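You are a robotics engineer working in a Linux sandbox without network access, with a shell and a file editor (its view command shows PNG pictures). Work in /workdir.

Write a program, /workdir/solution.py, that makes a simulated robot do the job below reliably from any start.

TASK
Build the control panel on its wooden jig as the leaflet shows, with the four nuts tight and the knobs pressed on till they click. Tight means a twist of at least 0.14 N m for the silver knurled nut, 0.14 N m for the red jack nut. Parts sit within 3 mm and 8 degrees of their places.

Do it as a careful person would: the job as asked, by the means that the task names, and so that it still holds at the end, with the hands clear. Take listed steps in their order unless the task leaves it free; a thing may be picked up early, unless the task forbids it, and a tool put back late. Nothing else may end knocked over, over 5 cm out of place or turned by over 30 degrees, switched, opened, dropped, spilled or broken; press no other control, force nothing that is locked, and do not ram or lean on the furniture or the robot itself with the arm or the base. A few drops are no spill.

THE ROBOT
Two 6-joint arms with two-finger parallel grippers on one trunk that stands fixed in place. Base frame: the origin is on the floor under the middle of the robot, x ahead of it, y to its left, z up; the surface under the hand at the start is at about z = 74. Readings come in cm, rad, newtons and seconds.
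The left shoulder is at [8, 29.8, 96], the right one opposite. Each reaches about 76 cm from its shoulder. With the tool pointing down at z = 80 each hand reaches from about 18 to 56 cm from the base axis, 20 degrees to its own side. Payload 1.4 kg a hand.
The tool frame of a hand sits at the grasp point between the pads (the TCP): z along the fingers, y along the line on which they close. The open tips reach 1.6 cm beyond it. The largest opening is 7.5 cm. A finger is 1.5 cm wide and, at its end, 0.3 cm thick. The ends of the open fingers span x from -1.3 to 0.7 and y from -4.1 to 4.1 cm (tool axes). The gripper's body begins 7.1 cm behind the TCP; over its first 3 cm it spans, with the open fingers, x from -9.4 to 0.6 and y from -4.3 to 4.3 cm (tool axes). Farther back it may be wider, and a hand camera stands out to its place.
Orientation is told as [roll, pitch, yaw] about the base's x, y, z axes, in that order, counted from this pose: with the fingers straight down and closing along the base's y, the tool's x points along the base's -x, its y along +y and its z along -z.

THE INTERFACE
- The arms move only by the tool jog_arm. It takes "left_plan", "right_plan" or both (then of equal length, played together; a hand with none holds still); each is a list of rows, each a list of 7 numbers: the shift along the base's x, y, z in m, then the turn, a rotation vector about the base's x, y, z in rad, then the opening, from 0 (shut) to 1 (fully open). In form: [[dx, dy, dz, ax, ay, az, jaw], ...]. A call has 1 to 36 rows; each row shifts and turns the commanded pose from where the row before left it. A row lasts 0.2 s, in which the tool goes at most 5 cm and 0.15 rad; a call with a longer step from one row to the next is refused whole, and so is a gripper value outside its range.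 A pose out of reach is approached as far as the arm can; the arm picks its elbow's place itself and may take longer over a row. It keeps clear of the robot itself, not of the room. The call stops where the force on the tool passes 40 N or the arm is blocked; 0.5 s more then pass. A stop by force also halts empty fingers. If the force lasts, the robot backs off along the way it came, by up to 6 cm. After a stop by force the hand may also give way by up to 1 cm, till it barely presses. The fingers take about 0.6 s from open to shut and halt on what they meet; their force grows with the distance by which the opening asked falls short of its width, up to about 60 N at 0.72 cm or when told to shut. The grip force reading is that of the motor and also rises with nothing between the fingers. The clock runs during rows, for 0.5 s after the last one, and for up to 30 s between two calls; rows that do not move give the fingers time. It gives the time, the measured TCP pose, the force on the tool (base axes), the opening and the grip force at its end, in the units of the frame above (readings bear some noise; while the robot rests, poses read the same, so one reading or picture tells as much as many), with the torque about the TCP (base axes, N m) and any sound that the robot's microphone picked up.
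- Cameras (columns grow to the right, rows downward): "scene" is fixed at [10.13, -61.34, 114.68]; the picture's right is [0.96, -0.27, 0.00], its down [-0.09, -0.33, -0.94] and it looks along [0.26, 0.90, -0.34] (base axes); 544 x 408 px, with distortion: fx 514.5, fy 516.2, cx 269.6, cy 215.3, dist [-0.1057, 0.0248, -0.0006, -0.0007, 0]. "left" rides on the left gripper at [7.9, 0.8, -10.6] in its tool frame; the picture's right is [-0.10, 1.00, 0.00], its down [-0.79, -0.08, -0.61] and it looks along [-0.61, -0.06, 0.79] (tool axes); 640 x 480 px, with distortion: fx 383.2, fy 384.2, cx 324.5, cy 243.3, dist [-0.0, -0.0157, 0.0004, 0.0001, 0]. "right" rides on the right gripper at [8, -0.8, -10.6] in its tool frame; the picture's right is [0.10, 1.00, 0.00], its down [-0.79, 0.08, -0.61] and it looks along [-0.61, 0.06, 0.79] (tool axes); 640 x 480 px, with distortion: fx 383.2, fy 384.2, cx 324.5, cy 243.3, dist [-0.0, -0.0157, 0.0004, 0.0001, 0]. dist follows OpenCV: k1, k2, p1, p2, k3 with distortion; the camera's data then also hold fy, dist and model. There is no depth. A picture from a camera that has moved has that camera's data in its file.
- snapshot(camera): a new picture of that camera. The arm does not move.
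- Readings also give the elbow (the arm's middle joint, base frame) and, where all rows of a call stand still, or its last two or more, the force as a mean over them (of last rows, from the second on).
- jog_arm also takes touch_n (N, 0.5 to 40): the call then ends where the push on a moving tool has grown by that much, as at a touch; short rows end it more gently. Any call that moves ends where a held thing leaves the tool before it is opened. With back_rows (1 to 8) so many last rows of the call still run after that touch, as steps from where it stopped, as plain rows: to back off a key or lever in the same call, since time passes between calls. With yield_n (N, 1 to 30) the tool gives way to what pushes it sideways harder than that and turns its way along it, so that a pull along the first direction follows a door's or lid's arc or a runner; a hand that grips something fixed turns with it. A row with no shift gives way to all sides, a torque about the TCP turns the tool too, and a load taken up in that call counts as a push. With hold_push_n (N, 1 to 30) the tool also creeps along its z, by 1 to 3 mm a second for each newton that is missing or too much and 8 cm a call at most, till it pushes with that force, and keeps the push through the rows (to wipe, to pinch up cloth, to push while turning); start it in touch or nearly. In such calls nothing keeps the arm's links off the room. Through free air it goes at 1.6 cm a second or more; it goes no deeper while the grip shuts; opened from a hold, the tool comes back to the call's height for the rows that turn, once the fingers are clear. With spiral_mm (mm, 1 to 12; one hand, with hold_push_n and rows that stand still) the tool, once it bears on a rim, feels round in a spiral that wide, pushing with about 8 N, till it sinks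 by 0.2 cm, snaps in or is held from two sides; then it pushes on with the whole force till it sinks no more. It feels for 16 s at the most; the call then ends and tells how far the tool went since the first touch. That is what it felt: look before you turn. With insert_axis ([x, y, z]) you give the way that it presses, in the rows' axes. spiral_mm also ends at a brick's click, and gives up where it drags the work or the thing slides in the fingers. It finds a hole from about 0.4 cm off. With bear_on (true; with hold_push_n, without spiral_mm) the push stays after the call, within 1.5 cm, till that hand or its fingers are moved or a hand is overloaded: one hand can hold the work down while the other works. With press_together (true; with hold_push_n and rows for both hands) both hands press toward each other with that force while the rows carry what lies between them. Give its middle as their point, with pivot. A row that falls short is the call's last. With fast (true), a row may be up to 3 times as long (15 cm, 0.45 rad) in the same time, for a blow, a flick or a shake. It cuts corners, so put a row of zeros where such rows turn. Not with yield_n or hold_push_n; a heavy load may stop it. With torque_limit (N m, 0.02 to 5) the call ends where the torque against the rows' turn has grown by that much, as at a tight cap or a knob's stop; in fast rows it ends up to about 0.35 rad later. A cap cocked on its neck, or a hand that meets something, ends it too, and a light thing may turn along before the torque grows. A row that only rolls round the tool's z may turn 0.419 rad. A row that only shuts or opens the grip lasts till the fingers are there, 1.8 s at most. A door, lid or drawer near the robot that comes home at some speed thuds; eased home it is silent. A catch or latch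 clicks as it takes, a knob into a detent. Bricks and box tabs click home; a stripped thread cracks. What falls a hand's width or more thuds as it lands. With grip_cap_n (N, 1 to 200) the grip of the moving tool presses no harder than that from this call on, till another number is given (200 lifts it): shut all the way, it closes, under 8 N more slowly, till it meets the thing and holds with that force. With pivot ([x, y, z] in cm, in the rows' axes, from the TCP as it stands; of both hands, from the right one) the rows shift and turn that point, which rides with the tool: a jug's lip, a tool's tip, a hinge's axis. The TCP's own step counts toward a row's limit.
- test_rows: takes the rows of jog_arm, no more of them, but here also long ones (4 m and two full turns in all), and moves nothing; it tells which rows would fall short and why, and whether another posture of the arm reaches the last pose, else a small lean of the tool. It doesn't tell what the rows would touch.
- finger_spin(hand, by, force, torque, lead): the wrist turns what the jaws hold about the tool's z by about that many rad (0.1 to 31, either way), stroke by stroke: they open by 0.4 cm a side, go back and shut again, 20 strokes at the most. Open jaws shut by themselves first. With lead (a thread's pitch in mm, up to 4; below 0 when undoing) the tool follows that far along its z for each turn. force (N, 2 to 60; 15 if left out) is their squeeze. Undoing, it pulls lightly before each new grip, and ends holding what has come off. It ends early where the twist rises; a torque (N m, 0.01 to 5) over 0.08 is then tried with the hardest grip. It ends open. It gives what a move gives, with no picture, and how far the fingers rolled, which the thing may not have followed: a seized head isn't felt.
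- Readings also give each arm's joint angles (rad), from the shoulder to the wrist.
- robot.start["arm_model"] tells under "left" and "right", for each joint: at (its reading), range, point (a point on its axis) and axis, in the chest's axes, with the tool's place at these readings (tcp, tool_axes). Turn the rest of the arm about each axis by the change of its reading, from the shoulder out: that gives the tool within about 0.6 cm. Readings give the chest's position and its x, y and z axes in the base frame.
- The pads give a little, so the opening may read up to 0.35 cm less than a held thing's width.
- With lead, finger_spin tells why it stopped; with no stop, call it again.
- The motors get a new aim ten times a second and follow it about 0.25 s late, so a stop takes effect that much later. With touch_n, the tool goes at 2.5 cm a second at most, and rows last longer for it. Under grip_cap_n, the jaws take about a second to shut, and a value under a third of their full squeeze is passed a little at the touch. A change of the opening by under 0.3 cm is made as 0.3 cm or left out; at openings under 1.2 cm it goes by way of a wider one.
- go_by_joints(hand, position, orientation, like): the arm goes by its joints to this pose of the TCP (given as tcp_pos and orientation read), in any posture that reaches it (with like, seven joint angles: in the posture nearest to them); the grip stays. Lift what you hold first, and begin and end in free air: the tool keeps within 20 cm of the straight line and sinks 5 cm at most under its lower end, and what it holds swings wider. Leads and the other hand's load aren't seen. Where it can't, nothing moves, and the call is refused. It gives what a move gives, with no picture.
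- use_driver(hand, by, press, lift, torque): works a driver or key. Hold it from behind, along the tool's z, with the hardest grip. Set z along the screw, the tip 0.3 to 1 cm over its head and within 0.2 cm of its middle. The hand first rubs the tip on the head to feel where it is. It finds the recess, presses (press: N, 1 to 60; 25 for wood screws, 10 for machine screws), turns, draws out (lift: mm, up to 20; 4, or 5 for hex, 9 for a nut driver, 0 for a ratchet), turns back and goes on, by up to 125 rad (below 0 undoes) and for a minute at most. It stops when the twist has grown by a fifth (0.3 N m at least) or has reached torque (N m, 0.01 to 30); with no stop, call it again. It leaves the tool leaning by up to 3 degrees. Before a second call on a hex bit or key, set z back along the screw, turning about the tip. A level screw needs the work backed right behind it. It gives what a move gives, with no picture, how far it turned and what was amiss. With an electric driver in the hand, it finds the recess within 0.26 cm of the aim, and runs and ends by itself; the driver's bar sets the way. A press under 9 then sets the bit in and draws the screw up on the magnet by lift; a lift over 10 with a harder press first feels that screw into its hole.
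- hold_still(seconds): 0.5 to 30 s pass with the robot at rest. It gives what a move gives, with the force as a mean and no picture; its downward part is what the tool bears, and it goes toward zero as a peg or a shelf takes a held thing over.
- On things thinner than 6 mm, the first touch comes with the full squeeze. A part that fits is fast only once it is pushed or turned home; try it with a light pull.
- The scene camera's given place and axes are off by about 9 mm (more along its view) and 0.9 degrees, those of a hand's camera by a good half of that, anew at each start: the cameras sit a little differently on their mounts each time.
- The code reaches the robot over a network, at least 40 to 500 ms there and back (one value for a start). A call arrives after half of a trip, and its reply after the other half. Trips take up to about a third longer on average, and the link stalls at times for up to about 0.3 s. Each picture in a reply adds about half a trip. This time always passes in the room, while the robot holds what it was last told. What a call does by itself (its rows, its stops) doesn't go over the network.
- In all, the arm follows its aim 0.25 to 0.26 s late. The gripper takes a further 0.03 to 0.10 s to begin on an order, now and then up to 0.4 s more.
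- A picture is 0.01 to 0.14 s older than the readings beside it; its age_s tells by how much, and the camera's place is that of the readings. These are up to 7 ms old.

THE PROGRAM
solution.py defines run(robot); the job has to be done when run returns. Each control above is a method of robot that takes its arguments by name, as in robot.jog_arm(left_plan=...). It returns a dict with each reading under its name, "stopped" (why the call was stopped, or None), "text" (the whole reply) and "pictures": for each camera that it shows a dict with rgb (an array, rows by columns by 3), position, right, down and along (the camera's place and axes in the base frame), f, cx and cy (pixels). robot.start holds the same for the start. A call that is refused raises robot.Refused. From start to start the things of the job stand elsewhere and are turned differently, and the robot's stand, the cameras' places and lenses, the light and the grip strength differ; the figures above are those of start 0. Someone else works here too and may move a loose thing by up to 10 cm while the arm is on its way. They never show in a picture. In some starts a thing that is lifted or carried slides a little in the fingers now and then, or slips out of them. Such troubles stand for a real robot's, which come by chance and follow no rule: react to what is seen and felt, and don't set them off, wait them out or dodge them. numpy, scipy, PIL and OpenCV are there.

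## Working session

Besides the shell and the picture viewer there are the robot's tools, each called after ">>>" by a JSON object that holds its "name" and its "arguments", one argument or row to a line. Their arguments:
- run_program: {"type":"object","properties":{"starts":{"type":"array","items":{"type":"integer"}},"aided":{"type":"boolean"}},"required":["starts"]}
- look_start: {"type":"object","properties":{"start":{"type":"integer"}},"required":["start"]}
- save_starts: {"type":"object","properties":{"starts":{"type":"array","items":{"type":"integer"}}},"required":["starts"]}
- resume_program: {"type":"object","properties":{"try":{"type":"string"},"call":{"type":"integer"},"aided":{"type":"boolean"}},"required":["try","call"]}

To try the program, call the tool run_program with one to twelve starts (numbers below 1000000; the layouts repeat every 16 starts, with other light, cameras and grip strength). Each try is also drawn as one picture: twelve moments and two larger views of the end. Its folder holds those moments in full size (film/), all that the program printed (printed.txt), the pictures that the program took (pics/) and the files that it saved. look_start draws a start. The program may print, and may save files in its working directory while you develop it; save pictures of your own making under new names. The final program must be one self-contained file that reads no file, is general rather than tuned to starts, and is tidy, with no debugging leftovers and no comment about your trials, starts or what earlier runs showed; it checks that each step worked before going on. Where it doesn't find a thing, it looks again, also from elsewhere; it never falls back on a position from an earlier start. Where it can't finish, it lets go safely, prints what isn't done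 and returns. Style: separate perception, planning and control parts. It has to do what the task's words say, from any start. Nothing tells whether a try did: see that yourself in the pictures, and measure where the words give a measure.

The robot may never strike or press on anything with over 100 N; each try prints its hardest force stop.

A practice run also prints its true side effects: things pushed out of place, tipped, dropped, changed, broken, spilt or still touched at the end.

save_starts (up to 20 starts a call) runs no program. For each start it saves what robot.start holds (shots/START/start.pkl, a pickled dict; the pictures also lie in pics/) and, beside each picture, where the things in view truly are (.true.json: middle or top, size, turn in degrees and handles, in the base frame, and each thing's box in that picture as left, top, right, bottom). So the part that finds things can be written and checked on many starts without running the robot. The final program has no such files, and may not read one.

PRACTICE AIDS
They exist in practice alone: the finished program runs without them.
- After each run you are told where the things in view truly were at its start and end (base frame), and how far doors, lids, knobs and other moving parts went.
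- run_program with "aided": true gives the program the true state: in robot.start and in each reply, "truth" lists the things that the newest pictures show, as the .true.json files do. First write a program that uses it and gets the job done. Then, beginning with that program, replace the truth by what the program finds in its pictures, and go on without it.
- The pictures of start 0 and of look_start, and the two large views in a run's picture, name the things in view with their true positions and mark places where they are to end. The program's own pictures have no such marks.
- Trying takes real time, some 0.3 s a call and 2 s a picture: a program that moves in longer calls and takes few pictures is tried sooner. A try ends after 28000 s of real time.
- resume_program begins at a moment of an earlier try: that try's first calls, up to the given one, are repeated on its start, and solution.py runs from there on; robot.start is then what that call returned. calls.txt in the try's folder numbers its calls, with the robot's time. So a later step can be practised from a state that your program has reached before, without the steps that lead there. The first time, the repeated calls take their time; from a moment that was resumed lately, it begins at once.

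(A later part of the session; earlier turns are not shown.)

```bash
cd /workdir; cat src/00*.py src/10_geometry.py src/20_arm_model.py src/30_things.py
```

```text
"""Builds the guitar control panel on its jig: parts, plate, nuts, knobs.

Lengths are in cm and angles in rad. All places are told in the jig's frame: the origin is the
middle of the jig's top, x points away from the robot, y to its left and z up. Each arm is
calibrated against the jig from its own camera, so readings are never trusted on their own.
"""
from dataclasses import dataclass, field, replace
from functools import cached_property, partial
from itertools import chain, islice, product

import cv2
import numpy as np
from scipy.spatial.transform import Rotation

# ======================================================================================
# Geometry
# ======================================================================================

UP = np.array([0.0, 0.0, 1.0])


def turn(vector):
    return cv2.Rodrigues(np.asarray(vector, float))[0]


def turn_about(axis, angle):
    """Rotations about the x, y or z axis (0, 1, 2) for an array of angles."""
    angle = np.asarray(angle, float)
    a, b = (axis + 1) % 3, (axis + 2) % 3
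    out = np.zeros(angle.shape + (3, 3))
    out[..., axis, axis] = 1
    out[..., a, a] = out[..., b, b] = np.cos(angle)
    out[..., b, a] = np.sin(angle)
    out[..., a, b] = -np.sin(angle)
    return out


def pose(rotation=np.eye(3), place=(0, 0, 0)):
    rotation, place = np.asarray(rotation, float), np.asarray(place, float)
    out = np.zeros(np.broadcast_shapes(rotation.shape[:-2], place.shape[:-1]) + (4, 4))
    out[..., :3, :3], out[..., :3, 3], out[..., 3, 3] = rotation, place, 1
    return out


def shift(x=0.0, y=0.0, z=0.0):
    return pose(place=(x, y, z))


def upright(place, yaw=0.0):
    return pose(turn_about(2, yaw), place)


def inverse(frame):
    return np.linalg.inv(frame)


def carry(frame, points):
    return np.asarray(points) @ frame[:3, :3].T + frame[:3, 3]


def twist(six):
    return pose(turn(six[3:6]), six[:3])


def untwist(frame):
    return np.concatenate([frame[..., :3, 3], Rotation.from_matrix(frame[..., :3, :3]).as_rotvec()], -1)


def heading(frame):
    return np.arctan2(frame[1, 0], frame[0, 0])


def lean(frame):
    return np.arccos(np.clip(frame[2, 2], -1, 1))


def is_at(frame, seat, tolerance=0.2):
    gap = untwist(inverse(seat) @ frame)
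    return norm(gap[:3]) < tolerance and norm(gap[3:]) < 0.12


def wrap(angle):
    return (angle + np.pi) % (2 * np.pi) - np.pi


def norm(vector):
    return np.linalg.norm(vector, axis=-1)


def unit(vector):
    return vector / np.maximum(norm(vector), 1e-9)[..., None]


def hand_turn(yaw, tilt=0.0):
    """The tool pointing down, turned by yaw, its fingers tilted away from the camera's side."""
    return turn_about(2, yaw) @ turn_about(1, np.pi - np.asarray(tilt))


def in_steps(start, end, stride, angle):
    """Poses along the straight way from start (left out) to end, at most so far and so much turned apart."""
    way, swing = end[:3, 3] - start[:3, 3], Rotation.from_matrix(end[:3, :3] @ start[:3, :3].T).as_rotvec()
    count = int(max(norm(way) / stride, norm(swing) / angle)) + 1
    part = np.arange(1, count + 1)[:, None] / count
    return pose(Rotation.from_rotvec(part * swing).as_matrix() @ start[:3, :3], start[:3, 3] + part * way)


def arc(middle, radius, first=0.0, last=2 * np.pi, z=0.0):
    angle = np.linspace(first, last, 49)
    rx, ry = np.broadcast_to(radius, 2)
    return np.c_[middle[0] + rx * np.cos(angle), middle[1] + ry * np.sin(angle), np.full(49, z)]


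def along(corners, count):
    """Evenly spread points on a polyline, and its directions there."""
    corners = np.array(corners, float)
    corners = np.pad(corners, ((0, 0), (0, 3 - corners.shape[1])))
    run = np.r_[0, np.cumsum(norm(np.diff(corners, axis=0)))]
    where = (np.arange(count) + 0.5) / count * run[-1]

    def at(way):
        return np.stack([np.interp(way, run, column) for column in corners.T], -1)

    return at(where), unit(at(where + 0.01) - at(where - 0.01))


def least_squares(misfit, guess, mean, information, weights=None, outlier=None, rounds=2):
    """Gauss-Newton with a Gaussian prior; misfits beyond `outlier` lose their weight."""
    values = np.array(guess, float)
    for _ in range(rounds):
        now = misfit(values)
        slope = np.stack([(misfit(values + step) - now) / 1e-5 for step in 1e-5 * np.eye(len(values))], 1)
        base = np.ones(len(now)) if weights is None else weights
        change = np.zeros(len(values))
        for _ in range(4 if outlier else 1):
            weight = base / (1 + ((now + slope @ change) / outlier) ** 2) ** 2 if outlier else base
            total = slope.T @ (slope * weight[:, None]) + information
            change = -np.linalg.solve(total, slope.T @ (weight * now) + information @ (values - mean))
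        values = values + change
    return values, total


def spread(*sigmas):
    """The information matrix of independent errors."""
    return np.diag(np.hstack(sigmas).astype(float) ** -2)


# ======================================================================================
# The arm's model
# ======================================================================================

JOINTS = [0, 1, 3, 4, 5, 6]
JOINT_LOW = np.array([-2.583, -1.536, 0.035, -1.536, 0.035, -2.059])
JOINT_HIGH = np.array([3.019, 2.059, 3.054, 1.536, 3.107, 2.059])
UPPER_ARM, FOREARM, FOREARM_KINK, WRIST_LINK = 26.4, 25.224, 0.2402, 7.4
HUB_TO_TCP = np.array([4.4, 0.0, 16.63])
FULL_OPENING = 7.5
TIP = 1.6
FINGER_FRONT = 0.6
FINGER_BACK = [(-0.516, 1.6), (-1.753, 0.236), (-2.889, -1.5), (-4.286, -3.5), (-6.6, -7.1)]  # x, z
FINGER_THICKNESS = [(0.265, 1.6), (0.743, -1.108), (1.192, -2.2), (1.731, -3.5), (3.4, -7.1)]  # y, z


def finger_section(z):
    """How far the finger reaches back (x) and how thick it is, at a z of the tool."""
    back, thick = np.array(FINGER_BACK)[::-1], np.array(FINGER_THICKNESS)[::-1]
    return np.interp(z, back[:, 1], back[:, 0]), np.interp(z, thick[:, 1], thick[:, 0])


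class Linkage:
    """Closed-form kinematics of one arm in the robot's base frame."""

    def __init__(self, side, chest):
        self.sense = -1 if side == "left" else 1
        self.root = np.array(chest) + [6, -30 * self.sense, 0]
        swing = (-0.4958, -0.5472, 1.6008) if side == "left" else (-0.5332, -0.4831, 1.4148)
        self.mount = pose(turn(swing), (7.95, -0.78 * self.sense, -10.63 if side == "left" else -10.77))

    def forward(self, q, stretch=(0, 0)):
        """The tool's pose, and the places of shoulder, elbow, wrist and hub."""
        pitch = np.cumsum(q[..., 1:4], -1) - [0, FOREARM_KINK, 0]
        links = np.array([UPPER_ARM + stretch[0], FOREARM + stretch[1], WRIST_LINK])
        steps = np.stack([links * np.sin(pitch), 0 * pitch, links * np.cos(pitch)], -1)
        steps = np.concatenate([np.broadcast_to([2.0, 0, 0], steps[..., :1, :].shape), steps], -2)
        slew = turn_about(2, self.sense * q[..., 0])
        places = self.root + np.cumsum(steps, -2) @ np.swapaxes(slew, -1, -2)
        axes = (slew @ turn_about(1, pitch[..., 2]) @ turn_about(0, self.sense * (q[..., 4] - np.pi / 2))
                @ turn_about(2, self.sense * q[..., 5]))
        return pose(axes, places[..., 3, :] + axes @ HUB_TO_TCP), places

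    def backward(self, tool, stretch=(0, 0), least_bend=0.0):
        """Joint angles for tool poses; out of reach, the elbow keeps its least bend."""
        hub = tool[..., :3, 3] - tool[..., :3, :3] @ HUB_TO_TCP - self.root
        slew = np.arctan2(hub[..., 1], hub[..., 0])
        axes = turn_about(2, -slew) @ tool[..., :3, :3]
        pitch = np.arctan2(axes[..., 0, 2], axes[..., 2, 2]) % (2 * np.pi)
        out = np.hypot(hub[..., 0], hub[..., 1]) - 2 - WRIST_LINK * np.sin(pitch)
        high = hub[..., 2] - WRIST_LINK * np.cos(pitch)
        upper, fore = UPPER_ARM + stretch[0], FOREARM + stretch[1]
        bend = np.arccos(np.clip((out ** 2 + high ** 2 - upper ** 2 - fore ** 2) / (2 * upper * fore), -1, 1))
        bend = np.maximum(bend, least_bend)
        shoulder = np.arctan2(out, high) - np.arctan2(fore * np.sin(bend), upper + fore * np.cos(bend))
        elbow = bend + FOREARM_KINK
        return np.stack([self.sense * slew, shoulder, elbow, pitch - shoulder - elbow,
                         np.pi / 2 - self.sense * np.arcsin(np.clip(axes[..., 1, 2], -1, 1)),
                         self.sense * np.arctan2(axes[..., 1, 0], axes[..., 1, 1])], -1)

    def levers(self, q):
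        """Roughly how hard the arm's weight pulls on the four joints that bear it."""
        tool, places = self.forward(q * [0, 1, 1, 1, 1, 1])
        hand = tool[..., :3, 3] + tool[..., :3, :3] @ [-3.0, 0, -10]
        return np.stack([places[..., 2, 0] - 40, places[..., 2, 0] - places[..., 1, 0] - 20,
                         hand[..., 0] - places[..., 2, 0], hand[..., 1] - places[..., 3, 1]], -1) / 20


class Calibration:
    """Where one arm truly is over the jig, learnt from its camera's sightings of the jig."""

    STAND, OFFSET, MOUNT, SAG, STRETCH, PLAY = (slice(0, 6), slice(6, 12), slice(12, 18),
                                                slice(18, 22), slice(22, 24), slice(24, 27))
    LOOSE_JOINTS = [0, 4, 5]

    def __init__(self, linkage):
        self.linkage = linkage
        self.mean = np.zeros(27)
        self.mean[:3] = 40, 0, 76.5
        self.information = spread(30, 30, 0.5, 0.015, 0.015, 0.2, 0.015, 0.02, 0.02, 0.07, 0.07, 0.07,
                                  [0.4] * 3, [0.006] * 3, [0.006] * 4, [0.25] * 2, [0.0015] * 3)
        self.values = self.mean.copy()
        self.sightings = []

    @property
    def stand(self):
        """The robot's base frame."""
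        return inverse(twist(self.values[self.STAND]))

    @property
    def mount(self):
        return twist(self.values[self.MOUNT]) @ self.linkage.mount

    def set_mount(self, values, information):
        self.mean[self.MOUNT] = self.values[self.MOUNT] = values
        self.information[self.MOUNT, self.MOUNT] = information

    def errors(self, q, play, values):
        error = np.broadcast_to(values[self.OFFSET], q.shape).copy()
        error[..., 1:5] += values[self.SAG] * self.linkage.levers(q)
        error[..., self.LOOSE_JOINTS] += values[self.PLAY] * play
        return error

    def forward(self, q, play=0.0, values=None):
        values = self.values if values is None else values
        tool, places = self.linkage.forward(q + self.errors(q, play, values), values[self.STRETCH])
        stand = inverse(twist(values[self.STAND]))
        return stand @ tool, carry(stand, places)

    def backward(self, tool, play=0.0):
        true = self.linkage.backward(twist(self.values[self.STAND]) @ tool, self.values[self.STRETCH], 0.2)
        return true - self.errors(true - self.values[self.OFFSET], play, self.values)

    def slack(self, q):
        """How far joint readings are from the nearest limit, the stretched elbow included."""
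        room = np.minimum(q - JOINT_LOW, JOINT_HIGH - q).min(-1)
        straight = FOREARM_KINK + max(0.0, -self.values[self.OFFSET][2])
        return np.minimum(room, (q[..., 2] - straight - 0.3) / 2)

    def learn(self, q, play, eye, covariance):
        """Takes in a camera pose over the jig; the covariance is that of the tool's pose."""
        steadiness = np.diag(np.r_[[0.03] * 3, [0.0012] * 3] ** 2)
        self.sightings.append((q, play, eye, np.linalg.inv(np.linalg.cholesky(covariance + steadiness))))
        q, play, eyes, whiten = (np.array(column) for column in zip(*self.sightings[-80:]))

        def misfit(values):
            seen = eyes @ inverse(twist(values[self.MOUNT]) @ self.linkage.mount)
            gap = untwist(inverse(self.forward(q, play, values)[0]) @ seen)
            return (whiten @ gap[..., None]).ravel()

        first = len(q) < 8
        self.values, _ = least_squares(misfit, self.values, self.mean, self.information,
                                       outlier=None if first else 6.0, rounds=4 if first else 1)


# ======================================================================================
# The things of the job
# ======================================================================================

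TABLE = -2.5
JIG_HALF = np.array([3.9, 10.0])
JIG_CORNER = 0.52
POCKET_DEPTH, SHAFT_TOP = 0.6, 3.0
POCKETS = np.array([[0.896, y, -POCKET_DEPTH] for y in (6.6, 2.2, -2.2, -6.6)])
POCKET_RADII = (1.266, 1.266, 1.266, 1.068)
SLOT_HALF_WIDTH, SLOT_LENGTH = 0.875, 2.46
LABEL_X = -2.796
VOL_STROKES = [[(-1.255, 0.382), (-1.017, -0.304)], [(-0.863, -0.292), (-0.623, 0.393)],
               arc((0.05, 0), (0.383, 0.412))[:, :2], [(0.763, 0.39), (0.763, -0.27)],
               [(0.88, -0.389), (1.32, -0.389)]]
TONE_STROKES = [[(-1.39, 0.286), (-0.88, 0.286)], [(-1.12, 0.18), (-1.12, -0.29)],
                arc((-0.419, 0), (0.292, 0.317))[:, :2], [(0.128, 0.1), (0.128, -0.29)],
                [(0.608, 0.29), (0.608, -0.1)], [(0.91, 0.24), (0.91, -0.24)],
                [(0.98, 0.296), (1.32, 0.296)], [(0.98, 0), (1.32, 0)], [(0.98, -0.303), (1.32, -0.303)]]
OUT_STROKES = [arc((-0.886, 0.01), (0.382, 0.411))[:, :2], [(-0.166, 0.39), (-0.166, -0.1)],
               [(0.46, -0.1), (0.46, 0.39)], [(0.68, 0.396), (1.39, 0.396)], [(1.057, 0.24), (1.057, -0.39)]]
LABELS = [VOL_STROKES, VOL_STROKES, TONE_STROKES, OUT_STROKES]


@dataclass(frozen=True)
class Solid:
    """An upright prism: a box of half sizes `half` about `middle`, rounded off by `radius`."""
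    radius: float
    low: float
    high: float
    half: tuple = (0.0, 0.0)
    middle: tuple = (0.0, 0.0)
    taper: float = 0.0

    def beside(self, points):
        offset = points[..., :2] - self.middle
        beyond = np.abs(offset) - self.half
        outside = norm(np.maximum(beyond, 0)) + np.minimum(beyond.max(-1), 0)
        return outside - self.radius - self.taper * np.clip(offset[..., 1], -self.half[1], self.half[1])

    def distance(self, points):
        beside = self.beside(points)
        above = np.maximum(points[..., 2] - self.high, self.low - points[..., 2])
        return np.hypot(np.maximum(beside, 0), np.maximum(above, 0)) + np.minimum(np.maximum(beside, above), 0)

    def blocks(self, points, eye, margin):
        """Whether the sight lines from the eye to the points pass through."""
        rise = np.maximum(eye[2] - points[:, 2], 0.01)
        enter, leave = (np.clip((z - points[:, 2]) / rise, 0, 1) for z in (self.low, self.high))
        part = enter[:, None] + (leave - enter)[:, None] * np.linspace(0.03, 1, 12)
        spots = points[:, None] + part[..., None] * (eye - points)[:, None]
        return (self.beside(spots) < margin).any(1) & (points[:, 2] < self.high - 0.01)


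@dataclass(frozen=True, eq=False)
class Kind:
    """A kind of thing. Round ones stand on their origin, with a tab toward -x if they have one."""
    name: str
    solids: tuple
    rings: tuple = ()
    radius: float = 0.0
    height: float = 0.0
    has_tab: bool = False

    @property
    def width(self):
        """What the fingers take between them."""
        return 2 * self.radius

    @cached_property
    def extent(self):
        """How far it reaches from its origin."""
        return max(np.hypot(norm(np.abs(solid.middle) + solid.half) + solid.radius, max(solid.high, -solid.low))
                   for solid in self.solids)


TAB = (Solid(0, 0.1, 0.31, (0.6, 0.8), (-1.45, 0)), Solid(0, 0.3, 0.43, (0.35, 0.7), (-2.0, 0)))
POT = dict(solids=(Solid(1.2, 0, 1.4), Solid(0.435, 1.4, 2.0), Solid(0.3, 2.0, 3.55)) + TAB,
           rings=((1.2, 0.1), (1.2, 1.4), (0.435, 1.4), (0.435, 2.0), (0.21, 3.6)), radius=1.2, height=3.6, has_tab=True)
VOLUME = Kind("volume potentiometer", **POT)
TONE = Kind("tone potentiometer", **POT)
JACK = Kind("jack socket", (Solid(0.99, 0, 1.4), Solid(0.465, 1.4, 2.1)) + TAB,
            ((0.99, 0.1), (0.99, 1.4), (0.465, 1.4), (0.465, 2.1), (0.272, 2.1)), 0.99, 2.1, True)
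SILVER_NUT = Kind("silver nut", (Solid(0.85, 0, 0.8),), ((0.85, 0), (0.85, 0.8), (0.467, 0.8)), 0.85, 0.8)
RED_NUT = Kind("red nut", (Solid(1.05, 0, 0.8),), ((1.05, 0), (1.05, 0.8), (0.463, 0.8)), 1.05, 0.8)
KNOB = Kind("knob", (Solid(1.34, 0, 0.2), Solid(0.96, 0.45, 1.8)), ((1.346, 0), (0.711, 1.89)), 0.96, 1.9)
PLATE_HOLES = np.array([[0.0, y, 0.0] for y in (6.6, 2.2, -2.2, -6.6)])
PLATE_THICKNESS = 0.2
PLATE = Kind("plate", (Solid(1.78, -PLATE_THICKNESS, 0, (0, 7.1), (0, -0.31), 0.0423),), radius=1.9)
JIG = Kind("jig", (Solid(JIG_CORNER, TABLE, 0, tuple(JIG_HALF - JIG_CORNER)),))
REST = Kind("plate rest", tuple(Solid(0, TABLE, TABLE + 1.0, (2.4, 0.4), (-11.2, y)) for y in (4.5, -4.5))
            + (Solid(0, TABLE, TABLE + 0.4, (0.8, 5.6), (-11.2, 0)),))
REST_TOP = np.array([-11.2, 0, TABLE + 1.0])


@dataclass(eq=False)
class Thing:
    kind: Kind
    frame: np.ndarray = field(default_factory=lambda: np.eye(4))

    @property
    def place(self):
        return self.frame[:3, 3]

    def distance(self, points):
        local = carry(inverse(self.frame), points)
        return np.min([solid.distance(local) for solid in self.kind.solids], 0)


def lying(kind, spot, yaw):
    """The pose of a thing that lies on a level surface."""
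    return upright(spot + (PLATE_THICKNESS if kind is PLATE else 0) * UP, yaw)


def hidden(points, eye, things, margin=0.0):
    """Which points the things hide from the eye."""
    covered = np.zeros(len(points), bool)
    for thing in things:
        back = inverse(thing.frame)
        local, local_eye = carry(back, points), carry(back, eye)
        for solid in thing.kind.solids:
            covered |= solid.blocks(local, local_eye, margin)
    return covered

cat: 'src/00*.py': No such file or directory
```

```bash
cd /workdir; cat src/70_arm.py src/80_skills.py
```

```text
# ======================================================================================
# Control: one arm
# ======================================================================================

class Mishap(Exception):
    """Something went otherwise than planned; the step may be tried again."""


class Dropped(Mishap):
    """The thing in the hand has slipped out."""


class Arm:
    """Moves one hand to true poses over the jig and takes its pictures."""

    def __init__(self, robot, side, state):
        self.robot, self.side, self.state = robot, side, state
        self.linkage = Linkage(side, state["chest position"])
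        self.calibration = Calibration(self.linkage)
        self.jaw = FULL_OPENING
        self.play = np.zeros(3)
        self.drift = np.zeros(3)
        self.aim, self.lag = self.told, np.zeros(6)
        self.clicked = False

    def reading(self, name):
        return self.state[f"{self.side}_{name}"]

    @property
    def told(self):
        """The tool's pose as the robot tells it."""
        axes = Rotation.from_euler("xyz", self.reading("orientation")).as_matrix() @ np.diag([-1.0, 1, -1])
        return pose(axes, self.reading("tcp_pos"))

    @property
    def q(self):
        return self.linkage.backward(self.told)

    @property
    def tool(self):
        return shift(*self.drift) @ self.calibration.forward(self.q, self.play)[0]

    @property
    def opening(self):
        return self.reading("opening")

    @property
    def force(self):
        return np.array(self.reading("contact_force"))

    def jog(self, joints, touching=False, **options):
        """Plays joint readings, one a row. Tells whether a limit that was asked for ended the move.

        The soft arm rests a little off its aim; that lag is learnt in free air and allowed for.
        """
        before = self.q
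        aims = self.linkage.forward(np.clip(np.atleast_2d(joints) + self.lag, JOINT_LOW + 0.003, JOINT_HIGH - 0.003))[0]
        aims = np.concatenate([in_steps(a, b, 4.5, 0.145) for a, b in zip([self.aim, *aims], aims)])
        stopped = False
        for first in range(0, len(aims), 36):
            stopped = stopped or self.send(aims[first:first + 36], **options)
        if not stopped and not touching:
            share = np.clip(np.abs(self.q - before).max() / 0.3, 0.4, 0.8)
            self.lag += share * (self.linkage.backward(self.aim) - self.q - self.lag)
        return stopped

    def send(self, aims, **options):
        before, poses = self.q, np.concatenate([self.aim[None], aims])
        swings = Rotation.from_matrix(poses[1:, :3, :3] @ np.swapaxes(poses[:-1, :3, :3], 1, 2)).as_rotvec()
        rows = np.c_[np.diff(poses[:, :3, 3], axis=0) / 100, swings, np.full(len(aims), self.jaw / FULL_OPENING)]
        rows[np.abs(rows) < 1e-9] = 0
        try:
            reply = self.robot.jog_arm(**{f"{self.side}_plan": rows.tolist()}, **options)
        except self.robot.Refused as refusal:
            raise Mishap(f"the robot refused a move: {refusal}") from refusal
        self.state.clear()
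        self.state.update(reply)
        stopped = reply["stopped"]
        self.aim = self.told if stopped else aims[-1]
        self.clicked |= any(line.startswith("heard") and ("snap" in line or "click" in line)
                            for line in reply["text"].splitlines())
        self.play = np.clip(self.play + (self.q - before)[Calibration.LOOSE_JOINTS] / 0.002, -1, 1)
        if stopped and "asked" not in stopped:
            raise (Dropped if "left the tool" in stopped else Mishap)(stopped)
        return bool(stopped)

    def joints_for(self, tools):
        """Readings at which the tool has these poses, one after the other."""
        tools = shift(*-self.drift) @ tools
        way = np.diff(self.calibration.backward(tools, self.play), axis=0, prepend=self.q[None])
        play, plays = self.play, []
        for step in way[:, Calibration.LOOSE_JOINTS]:
            play = np.clip(play + step / 0.002, -1, 1)
            plays.append(play)
        return self.calibration.backward(tools, np.array(plays))

    def move(self, target, step=2.0, **options):
        """Goes straight to the target, so many cm a row."""
        return self.jog(self.joints_for(in_steps(self.tool, target, step, 0.1)), **options)

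    def settle(self, target, tolerance=0.05, tries=3):
        for _ in range(tries):
            if norm(self.tool[:3, 3] - target[:3, 3]) < tolerance:
                break
            self.move(target)

    def come_down(self, target, way_out):
        """Ends a move at the target, the last bit so gently that the tips may meet something."""
        near = shift(*0.6 * way_out / way_out[2]) @ target
        self.move(near, step=1.2)
        self.settle(near, 0.08, 2)
        self.move(target, step=0.3, touching=True)

    def swing_to(self, joints):
        return self.jog(eased(self.linkage, self.q, joints))

    def set_jaw(self, opening, **options):
        self.jaw = opening
        self.send(self.aim[None], **options)

    def grip(self, width, force):
        """Shuts the fingers. Tells whether they hold something of this width; they may be slow to get there."""
        for _ in range(2):
            self.set_jaw(0, grip_cap_n=force)
            if abs(self.opening - width + 0.15) < 0.4:
                return True
        return False

    def shoot(self):
        return self.robot.snapshot(camera=self.side)["pictures"][self.side]

    def snapshot(self):
        view = View(self.shoot())
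        view.tool = self.tool
        view.eye = view.tool @ self.calibration.mount
        view.mask_fingers(self.calibration.mount, self.opening)
        return view

    def look(self, covers=()):
        """Takes a picture, and corrects the arm's calibration if the jig is in it."""
        view, known = self.snapshot(), len(self.calibration.sightings)
        covariance = track_jig(view, 1.0 if known < 6 else 0.3, covers, known < 6) if known else None
        if covariance is None and known < 6:
            covariance = find_jig(view)
        view.on_jig = covariance is not None
        if view.on_jig:
            self.calibration.learn(self.q, self.play, view.eye, covariance)
            self.drift = np.zeros(3)
            expected = self.tool
            gain = 0.05 ** 2 * inverse(0.05 ** 2 * np.eye(3) + covariance[:3, :3])
            self.drift = expected[:3, :3] @ gain @ (inverse(expected) @ view.tool)[:3, 3]
        return view


# ======================================================================================
# Control: getting ready and looking around
# ======================================================================================

SURVEY = np.array([(x, y, TABLE) for row, y in enumerate((-20, -7, 6, 18)) for x in (-13, 0, 12)[::(-1) ** row]])


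class Worker:
    """Both arms at the bench; one works while the other is parked."""

    def __init__(self, robot):
        state = dict(robot.start)
        self.arms = [Arm(robot, side, state) for side in ("left", "right")]
        self.bench = Bench()
        self.out = None

    @staticmethod
    def park_pose(arm):
        return pose(hand_turn(0), (27, -42 * arm.linkage.sense, 96))

    def park(self):
        arm = self.out
        if arm:
            self.go(arm, arm.calibration.stand @ self.park_pose(arm))
            self.out = None

    def go(self, arm, goal, spheres=None, but=()):
        if self.out is not arm:
            self.park()
            self.out = arm
        spheres = hand_spheres(arm.jaw) if spheres is None else spheres
        way = plan_way(self.bench, arm, goal, spheres, but)
        if way is None:
            raise Mishap("the hand has no free way")
        arm.drift = np.zeros(3)
        return arm.jog(way)

    def find_jig_with(self, arm):
        """Learns how the camera sits on the hand, then looks for the jig."""
        def visit(x, y, tilt):
            place = (x, -y * arm.linkage.sense, 96) + 3 * self.bench.varied(np.zeros(3))
            arm.swing_to(arm.linkage.backward(pose(hand_turn(0, tilt), place)))

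        arm.calibration, arm.jaw, shots = Calibration(arm.linkage), FULL_OPENING, []
        for spot in ((28, 22, 0), (26, 12, 0.05), (30, 4, 0.15)):
            visit(*spot)
            shots.append(arm.shoot())
        mount = find_mount(View(dict(shots[0], rgb=np.mean([shot["rgb"] for shot in shots], 0))), arm.linkage.mount)
        arm.calibration.set_mount(mount.values, mount.information)
        for spot in ((34, -4, 0.25), (27, -3, 0), (34, 9, 0.25), (27, 9, 0), (30, -10, 0.15), (30, 16, 0.15), (24, 3, 0)):
            if arm.look().on_jig:
                return
            visit(*spot)
        raise Mishap("the jig can't be found")

    def calibrate(self, arm):
        """Looks at the jig from postures that differ as much as they can."""
        self.find_jig_with(arm)
        self.out, self.bench.shelf.frame = arm, arm.calibration.stand
        visited = [arm.q]
        for distance in (26, 22, 19, 22, 19, 22, 19, 19):
            tools = np.vstack([viewpoints(self.bench, arm, np.array([0, y, 0]), distance)[0] for y in (-3, 3)])
            gaps = norm((arm.calibration.backward(tools)[:, None] - visited) * [1, 1, 1, 1, 1.5, 0.4])
            if len(tools):
                self.go(arm, tools[gaps.min(1).argmax()])
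                arm.look(self.bench.things())
                visited.append(arm.q)
        if len(arm.calibration.sightings) < 5:
            raise Mishap("the jig was seen too seldom")

    def get_ready(self):
        for arm in self.arms:
            arm.swing_to(arm.linkage.backward(self.park_pose(arm)))
        self.out = None
        for arm in self.arms:
            self.park()
            self.calibrate(arm)

    def best_viewpoint(self, target, distance, variety):
        """The arm and the pose from which a place is best seen."""
        choices = []
        for arm in self.arms:
            tools, costs = viewpoints(self.bench, arm, target, distance)
            costs = costs + 0.15 * (arm is not self.out) + variety * self.bench.chance.random(len(costs))
            choices += [(cost, arm, tool) for tool, cost in zip(tools, costs)]
        return min(choices, key=lambda choice: choice[0])[1:] if choices else (None, None)

    def look_over(self, targets, distance, variety=0.0):
        """Pictures of these places, taken with as few changes of arm as may be."""
        plans = [self.best_viewpoint(target, distance, variety) for target in targets]
        views = []
        for arm in sorted(self.arms, key=lambda arm: arm is not self.out):
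            for tool in (tool for chosen, tool in plans if chosen is arm):
                arm.jaw = FULL_OPENING
                self.go(arm, tool)
                views.append(arm.look(self.bench.things()))
        return views
```

```bash
cd /workdir; cat src/85_handling.py src/90_job.py
```

```text
# ======================================================================================
# Control: taking things and putting them down
# ======================================================================================

GRIP_FORCES = {VOLUME: 25, TONE: 25, JACK: 25, PLATE: 30, SILVER_NUT: 30, RED_NUT: 30, KNOB: 45}
SURE = 0.55  # the share of its edges that a thing has to show
CLEAR_OF_ALL = 5.5
PART_COUNT = 12


class Handler(Worker):
    """Carries one thing at a time: `load` is that thing and `held` its pose in the tool's frame."""

    def __init__(self, robot):
        super().__init__(robot)
        self.load = self.held = self.wide = None

    def covers(self, but=()):
        return [thing for thing in self.bench.things(but) if thing.kind is not NEIGHBOURS]

    def survey(self):
        """Finds the loose things anew; after a mishap from other places than before."""
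        bench, change = self.bench, min(self.bench.whim, 1.0)
        with_plate = all(thing.kind is not PLATE for thing in bench.fitted)
        views = self.look_over(SURVEY + change * bench.chance.uniform(-3, 3, 3) * [1, 1, 0], 25 - 2 * change, change)
        covers = self.covers(bench.loose) + [bench.shelf]
        bench.loose = search_table(views, covers, with_plate)
        if len(bench.loose + bench.fitted) < PART_COUNT:
            views += self.look_over(blind_spots(bench, views, covers), 21, change)
            bench.loose = search_table(views, covers, with_plate)

    def look_again(self, thing, view):
        """Measures a thing from close by. Tells whether it is there, and whether all is as it was known."""
        fit = measure_again(thing, view, self.covers([thing]))
        if fit.share() < SURE:
            return False, False
        moved, thing.frame = norm(fit.frame[:3, 3] - thing.place), settled(thing.kind, fit.frame)
        newcomers = search_table([view], self.covers() + [self.bench.shelf], False)
        self.bench.loose += newcomers
        return True, moved < 0.6 and not newcomers

    def approach(self, thing, plan):
        """Brings the open hand above the thing; False if the plan has to be made anew."""
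        def go_above():
            plan.arm.jaw = plan.opening
            self.go(plan.arm, shift(*plan.way_out) @ thing.frame @ plan.grip)

        go_above()
        there, as_known = self.look_again(thing, plan.arm.look(self.covers()))
        if not there:
            for view in self.look_over([thing.place], 19, self.bench.whim):
                there, as_known = self.look_again(thing, view)
            if not there:
                raise Mishap(f"the {thing.kind.name} is no longer where it was")
            go_above()
        return as_known

    def take_hold(self, thing, plan):
        """Grips the thing; False if the plan has to be made anew."""
        arm = plan.arm
        if not self.approach(thing, plan):
            return False
        arm.come_down(thing.frame @ plan.grip, plan.way_out)
        held = inverse(arm.tool) @ thing.frame
        held[1, 3] = inverse(plan.grip)[1, 3]
        if not arm.grip(plan.width, GRIP_FORCES[thing.kind]):
            arm.set_jaw(plan.opening)
            raise Mishap(f"the fingers missed the {thing.kind.name}")
        self.bench.loose.remove(thing)
        self.load, self.held, self.wide = thing, held, plan.opening
        return True

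    def pick(self, thing, plan):
        """Takes the thing up; False if the plan has to be made anew."""
        if not self.take_hold(thing, plan):
            return False
        self.out.move(shift(*plan.way_out) @ thing.frame @ plan.grip, step=1.0)
        self.look_at_load()
        return True

    def sees_load(self):
        """Measures how the load sits in the fingers. Tells whether that worked."""
        arm, kind = self.out, self.load.kind
        if arm.opening < 0.5:
            raise Dropped(f"the {kind.name} has left the fingers")
        view = arm.look(self.covers() + [Thing(kind, arm.tool @ self.held)])
        fit = measure_held(kind, self.held, view, self.covers())
        if fit.share() > 0.42:
            self.held = inverse(view.tool) @ fit.frame
        return fit.share() > 0.3

    def look_at_load(self):
        if not self.sees_load():
            raise Mishap(f"the {self.load.kind.name} doesn't sit in the fingers as it should")

    def carry_to(self, frame):
        arm = self.out
        spheres = np.vstack([hand_spheres(arm.opening), thing_spheres(self.load.kind, self.held)])
        self.go(arm, frame @ inverse(self.held), spheres)

    def move_load(self, frame, step=0.3):
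        self.out.move(frame @ inverse(self.held), step=step, touching=True)

    def height_over(self, frame):
        return (self.out.tool @ self.held)[2, 3] - frame[2, 3]

    def release(self, frame):
        """Leaves the load at this pose and draws back."""
        arm, thing = self.out, self.load
        thing.frame, self.load = frame, None
        self.bench.loose.append(thing)
        arm.set_jaw(self.wide)
        arm.move(shift(z=3) @ arm.tool, step=1.0)
        return thing

    def put_down(self, frame):
        self.carry_to(shift(z=2) @ frame)
        self.sees_load()
        self.out.come_down(shift(z=-0.08) @ raised(frame @ inverse(self.held), hand_spheres(self.wide), TABLE), UP)
        return self.release(frame)

    def fetch(self, kind, goal, touched):
        """Takes up a thing of this kind in a grip that suits the goal. Gives the goal, turned as suits the grip."""
        relays = 0
        for _ in range(10):
            if all(thing.kind is not kind for thing in self.bench.loose):
                self.survey()
            things = [thing for thing in self.bench.loose if thing.kind is kind]
            if not things:
                raise Mishap(f"no {kind.name} is to be seen")
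            thing, plan = plan_fetch(self.bench, self.arms, things, goal, touched, fussy=relays < 2)
            if not plan:
                raise Mishap(f"the {kind.name} can't be reached")
            if self.pick(thing, plan):
                if plan.final:
                    return plan.goal
                self.put_down(plan.goal)
                relays += 1
        raise Mishap(f"the {kind.name} can't be taken")

    def recover(self):
        """Lifts the hand clear and puts down what it holds. After a mishap, nothing on the table is sure."""
        arm = self.out
        if arm:
            if not self.load and arm.jaw == 0:
                arm.set_jaw(min(max(self.wide, arm.opening + 0.8), FULL_OPENING))
            clear = raised(arm.tool, hand_spheres(arm.opening), CLEAR_OF_ALL if arm.tool[2, 3] > 0.5 else TRAVEL_HEIGHT)
            arm.move(clear, step=1.0)
        if self.load:
            frame = plan_put_down(self.bench, arm, self.load.kind, self.held)
            if frame is None:
                raise Mishap(f"there is no room to put the {self.load.kind.name} down")
            self.put_down(frame)
        self.bench.loose = []


# ======================================================================================
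# Control: the job
# ======================================================================================

PLATE_SEAT = upright((POCKETS[0, 0], 0, 1.0))
NUT_SEATS = upright(POCKETS * [1, 1, 0] + UP)
NUT_STARTS = {SILVER_NUT: 0.6, RED_NUT: 0.45}  # above the seat, where the thread takes
KNOB_SEATS = upright(POCKETS[:3] * [1, 1, 0] + 1.95 * UP)
INTO_POCKET = ((0.15, 0.04), (0.22, 0.08), (0.15, 0.3), (0.32, 0.04), (0.25, 0.3))
OVER_SHAFTS = ((0.15, 0.01), (0.25, 0.02), (0.35, 0.03), (0.45, 0.02))
OVER_BUSHES = ((0.1, 0.01), (0.16, 0.02), (0.22, 0.01), (0.3, 0.03))
OVER_SHAFT = ((0.18, 0.04), (0.28, 0.04), (0.38, 0.04), (0.48, 0.04))
TWIST, THREAD_PITCH = 0.26, 0.1
FIRM_PUSH = 28
ATTEMPTS = 7


class Builder(Handler):
    """The leaflet's steps."""

    def near(self, place):
        """The fitted things that the tips may come close to when working at this place."""
        return [thing for thing in self.bench.fitted if thing.kind is PLATE or norm(thing.place[:2] - place[:2]) < 1]

    def hover(self, frame):
        """Holds the load at this pose, measured anew."""
        self.out.move(shift(z=0.3) @ frame @ inverse(self.held), step=1.0)
        self.look_at_load()
        self.out.move(frame @ inverse(self.held))
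        self.out.settle(frame @ inverse(self.held), 0.04, 3)

    def feel_round(self, frame, radius, rock):
        """Rubs the load round this pose, twice, rocking it about its axis."""
        part = np.arange(1, 19) / 18
        sway = radius * np.sqrt(np.abs(np.sin(np.pi * part)))
        way = frame @ upright(np.c_[sway * np.cos(4 * np.pi * part), sway * np.sin(4 * np.pi * part), 0 * part],
                              rock * np.sin((6 if rock < 0.1 else 2) * np.pi * part))
        self.out.jog(self.out.joints_for(way @ inverse(self.held)), touching=True)

    def work_in(self, goal, rim, searches):
        """Lowers the load past a rim so high above the goal. Each search is a radius and a rocking angle."""
        def sinks():
            self.move_load(shift(z=rim - 0.7) @ goal, 0.25)
            return self.height_over(goal) < rim - 0.38

        for radius, rock in searches:
            self.hover(shift(z=rim + 0.22) @ goal)
            if sinks():
                return
            self.move_load(shift(z=rim - 0.2) @ goal)
            self.feel_round(shift(z=rim - 0.2) @ goal, radius, rock)
            if sinks():
                return
        raise Mishap(f"the {self.load.kind.name} doesn't go in")

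    def views_of(self, seat):
        """Pictures of a seat, one after the other, from different sides."""
        for distance in (17, 19, 21):
            yield from self.look_over([seat[:3, 3]], distance, variety=1.0)

    def see_at(self, kind, seat, view, heights):
        """The pose of a thing of this kind if the view shows it at or above the seat, else None."""
        covers = [thing for thing in self.covers() if thing.kind is not kind or norm(thing.place - seat[:3, 3]) > 1.5]
        fit = measure_seated(kind, seat, view, covers, heights)
        return fit.frame if fit.share() > SURE else None

    def left_at(self, kind, seat, heights):
        """The thing that an earlier attempt has left at or above this seat, if there is one."""
        if self.bench.whim:
            frames = [self.see_at(kind, seat, view, heights) for view in self.views_of(seat)]
            frames = [frame for frame in frames if frame is not None]
            if len(frames) >= 2:
                self.bench.loose.append(Thing(kind, frames[0]))
                return self.bench.loose[-1]
        return None

    def accept(self, thing, seat, tolerance=0.2):
        """Counts the thing as fitted once it is seen to be at its seat."""
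        for view in chain([self.out.look(self.covers())], self.views_of(seat)):
            frame = self.see_at(thing.kind, seat, view, (0, 0.3))
            if frame is not None and is_at(frame, seat, tolerance):
                self.bench.loose.remove(thing)
                self.bench.fitted.append(thing)
                thing.frame = seat
                return
        raise Mishap(f"the {thing.kind.name} isn't at its place")

    def seat_part(self, kind, k):
        seat = upright(POCKETS[k])
        part = self.left_at(kind, seat, (0, 0.3, 0.6))
        if not part or not is_at(part.frame, seat):
            self.fetch(kind, seat, [self.bench.jig])
            self.carry_to(shift(z=2.4) @ seat)
            self.work_in(seat, POCKET_DEPTH, INTO_POCKET)
            part = self.release(seat)
        self.accept(part, seat)

    def lay_plate(self):
        plate = self.left_at(PLATE, PLATE_SEAT, (0, 0.3, 0.6))
        if not plate or not is_at(plate.frame, PLATE_SEAT):
            self.fetch(PLATE, PLATE_SEAT, [self.bench.jig])
            self.carry_to(shift(z=3.6) @ PLATE_SEAT)
            self.work_in(PLATE_SEAT, 2.2, OVER_SHAFTS)
            self.work_in(PLATE_SEAT, 0.62, OVER_BUSHES)
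            plate = self.release(PLATE_SEAT)
        self.accept(plate, PLATE_SEAT)

    def stroke(self, grip, start, length, sink=0.0, step=0.13, **options):
        """Turns the hand clockwise about a nut's axis. Gives how far it got and whether the twist stopped it."""
        arm, part = self.out, np.linspace(0, 1, int(abs(length) / step) + 2)[1:]
        way = start @ upright(np.outer(-sink * part, UP), -length * part) @ grip
        stopped = arm.jog(arm.joints_for(way), touching=True, **options)
        turned = -heading(inverse(start) @ arm.tool @ inverse(grip))
        return length / 2 + wrap(turned - length / 2), stopped

    def start_nut(self, kind, k):
        """Sets a nut on its thread and gives it a first turn."""
        start = shift(z=NUT_STARTS[kind]) @ NUT_SEATS[k]
        goal = self.fetch(kind, start, self.near(POCKETS[k]))
        self.carry_to(shift(z=2.6) @ goal)
        if kind is SILVER_NUT:
            self.work_in(goal, SHAFT_TOP - goal[2, 3], OVER_SHAFT)
        self.hover(shift(z=0.35) @ goal)
        try:
            self.move_load(shift(z=-0.2) @ goal, 0.2)
            self.stroke(inverse(self.held), shift(z=-0.2) @ goal, 1.3, torque_limit=TWIST)
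        finally:
            nut = self.release(start)
        return nut

    def tighten(self, nut, k):
        """Turns a nut down, stroke by stroke, till the twist stops two strokes in a row early."""
        seat = NUT_SEATS[k]
        plan = plan_strokes(self.bench, self.arms, nut.kind, seat, self.near(POCKETS[k]) + [nut])
        if not plan:
            raise Mishap("the nut can't be reached")
        arm, grip, length = plan
        arm.jaw = self.wide = nut.kind.width + 1.0
        self.go(arm, shift(z=2.5) @ seat @ grip)
        arm.look(self.covers())
        start, allowed = shift(z=0.1) @ seat, 2 * np.pi * (NUT_STARTS[nut.kind] / THREAD_PITCH + 2)
        arm.come_down(start @ grip, UP)
        early_stops, stopped = 0, False
        while early_stops < 2 and allowed > 0:
            if not arm.grip(nut.kind.width, 45):
                raise Mishap("the nut isn't on its thread")
            turned, stopped = self.stroke(grip, start, min(length, 1.2) if stopped else length, sink=0.1,
                                          step=0.06 if stopped else 0.13, torque_limit=TWIST)
            early_stops = early_stops + 1 if stopped and turned < 0.6 else 0
            allowed -= max(turned, 0.5)
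            arm.set_jaw(self.wide)
            self.stroke(grip, start @ upright((0, 0, 0), -turned), -turned)
            arm.settle(start @ grip, 0.07, 1)
        arm.move(shift(z=2.5) @ start @ grip, step=1.0)
        if early_stops < 2:
            raise Mishap("the nut doesn't get tight")

    def fit_nut(self, kind, k):
        nut = self.left_at(kind, NUT_SEATS[k], (0, 0.3, 0.6)) or self.start_nut(kind, k)
        self.tighten(nut, k)
        self.accept(nut, NUT_SEATS[k])

    def push_home(self, goal):
        """Pushes the knob in the hand down till it clicks or the push is firm, and lets go of it."""
        arm = self.out
        try:
            for depth in np.arange(0.3, 2.6, 0.25):
                if arm.clicked or arm.force[2] > FIRM_PUSH:
                    break
                self.move_load(shift(z=-depth) @ goal)
            self.move_load(goal)
        finally:
            knob = self.release(goal)
        return knob

    def press_again(self, knob, k):
        """Gives a firm push to a knob that is on its shaft already."""
        plan = plan_transfer(self.bench, self.arms, knob, knob.frame, part_grips(KNOB), knob.frame, self.near(POCKETS[k]))
        if not plan or not self.take_hold(knob, plan):
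            raise Mishap("the knob on the shaft can't be gripped")
        self.out.clicked = False
        return self.push_home(KNOB_SEATS[k])

    def press_knob(self, k):
        knob = self.left_at(KNOB, KNOB_SEATS[k], (0, 0.35, 0.7, 1.05))
        if knob:
            knob = self.press_again(knob, k)
        else:
            goal = self.fetch(KNOB, KNOB_SEATS[k], self.near(POCKETS[k]))
            self.carry_to(shift(z=2.4) @ goal)
            self.out.clicked = False
            self.work_in(goal, SHAFT_TOP - goal[2, 3], OVER_SHAFT)
            knob = self.push_home(goal)
            if not self.out.clicked:
                raise Mishap("the knob didn't click")
        self.accept(knob, KNOB_SEATS[k], 0.3)

    def steps(self):
        yield "finding the jig", self.get_ready
        for k, kind in enumerate((VOLUME, VOLUME, TONE, JACK)):
            yield f"{kind.name} in pocket {k + 1}", partial(self.seat_part, kind, k)
        yield "plate", self.lay_plate
        for k, kind in enumerate((SILVER_NUT, SILVER_NUT, SILVER_NUT, RED_NUT)):
            yield f"{kind.name} at hole {k + 1}", partial(self.fit_nut, kind, k)
        for k in range(3):
            yield f"knob on shaft {k + 1}", partial(self.press_knob, k)

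    def persist(self, step):
        """Does a step, anew and a little differently after each mishap. Tells whether it was done."""
        for attempt in range(ATTEMPTS):
            self.bench.whim = 0.25 * attempt
            try:
                if attempt:
                    self.recover()
                step()
                return True
            except Mishap as mishap:
                print(f"Mishap: {mishap}")
                if isinstance(mishap, Dropped):
                    self.load = None
        return False

    def withdraw(self):
        self.recover()
        self.park()


def run(robot):
    builder = Builder(robot)
    undone = list(builder.steps())
    while undone and builder.persist(undone[0][1]):
        undone.pop(0)
    builder.persist(builder.withdraw if undone else builder.park)
    print("Not done: " + ", ".join(name for name, _ in undone) if undone else "The control panel is built.")
```

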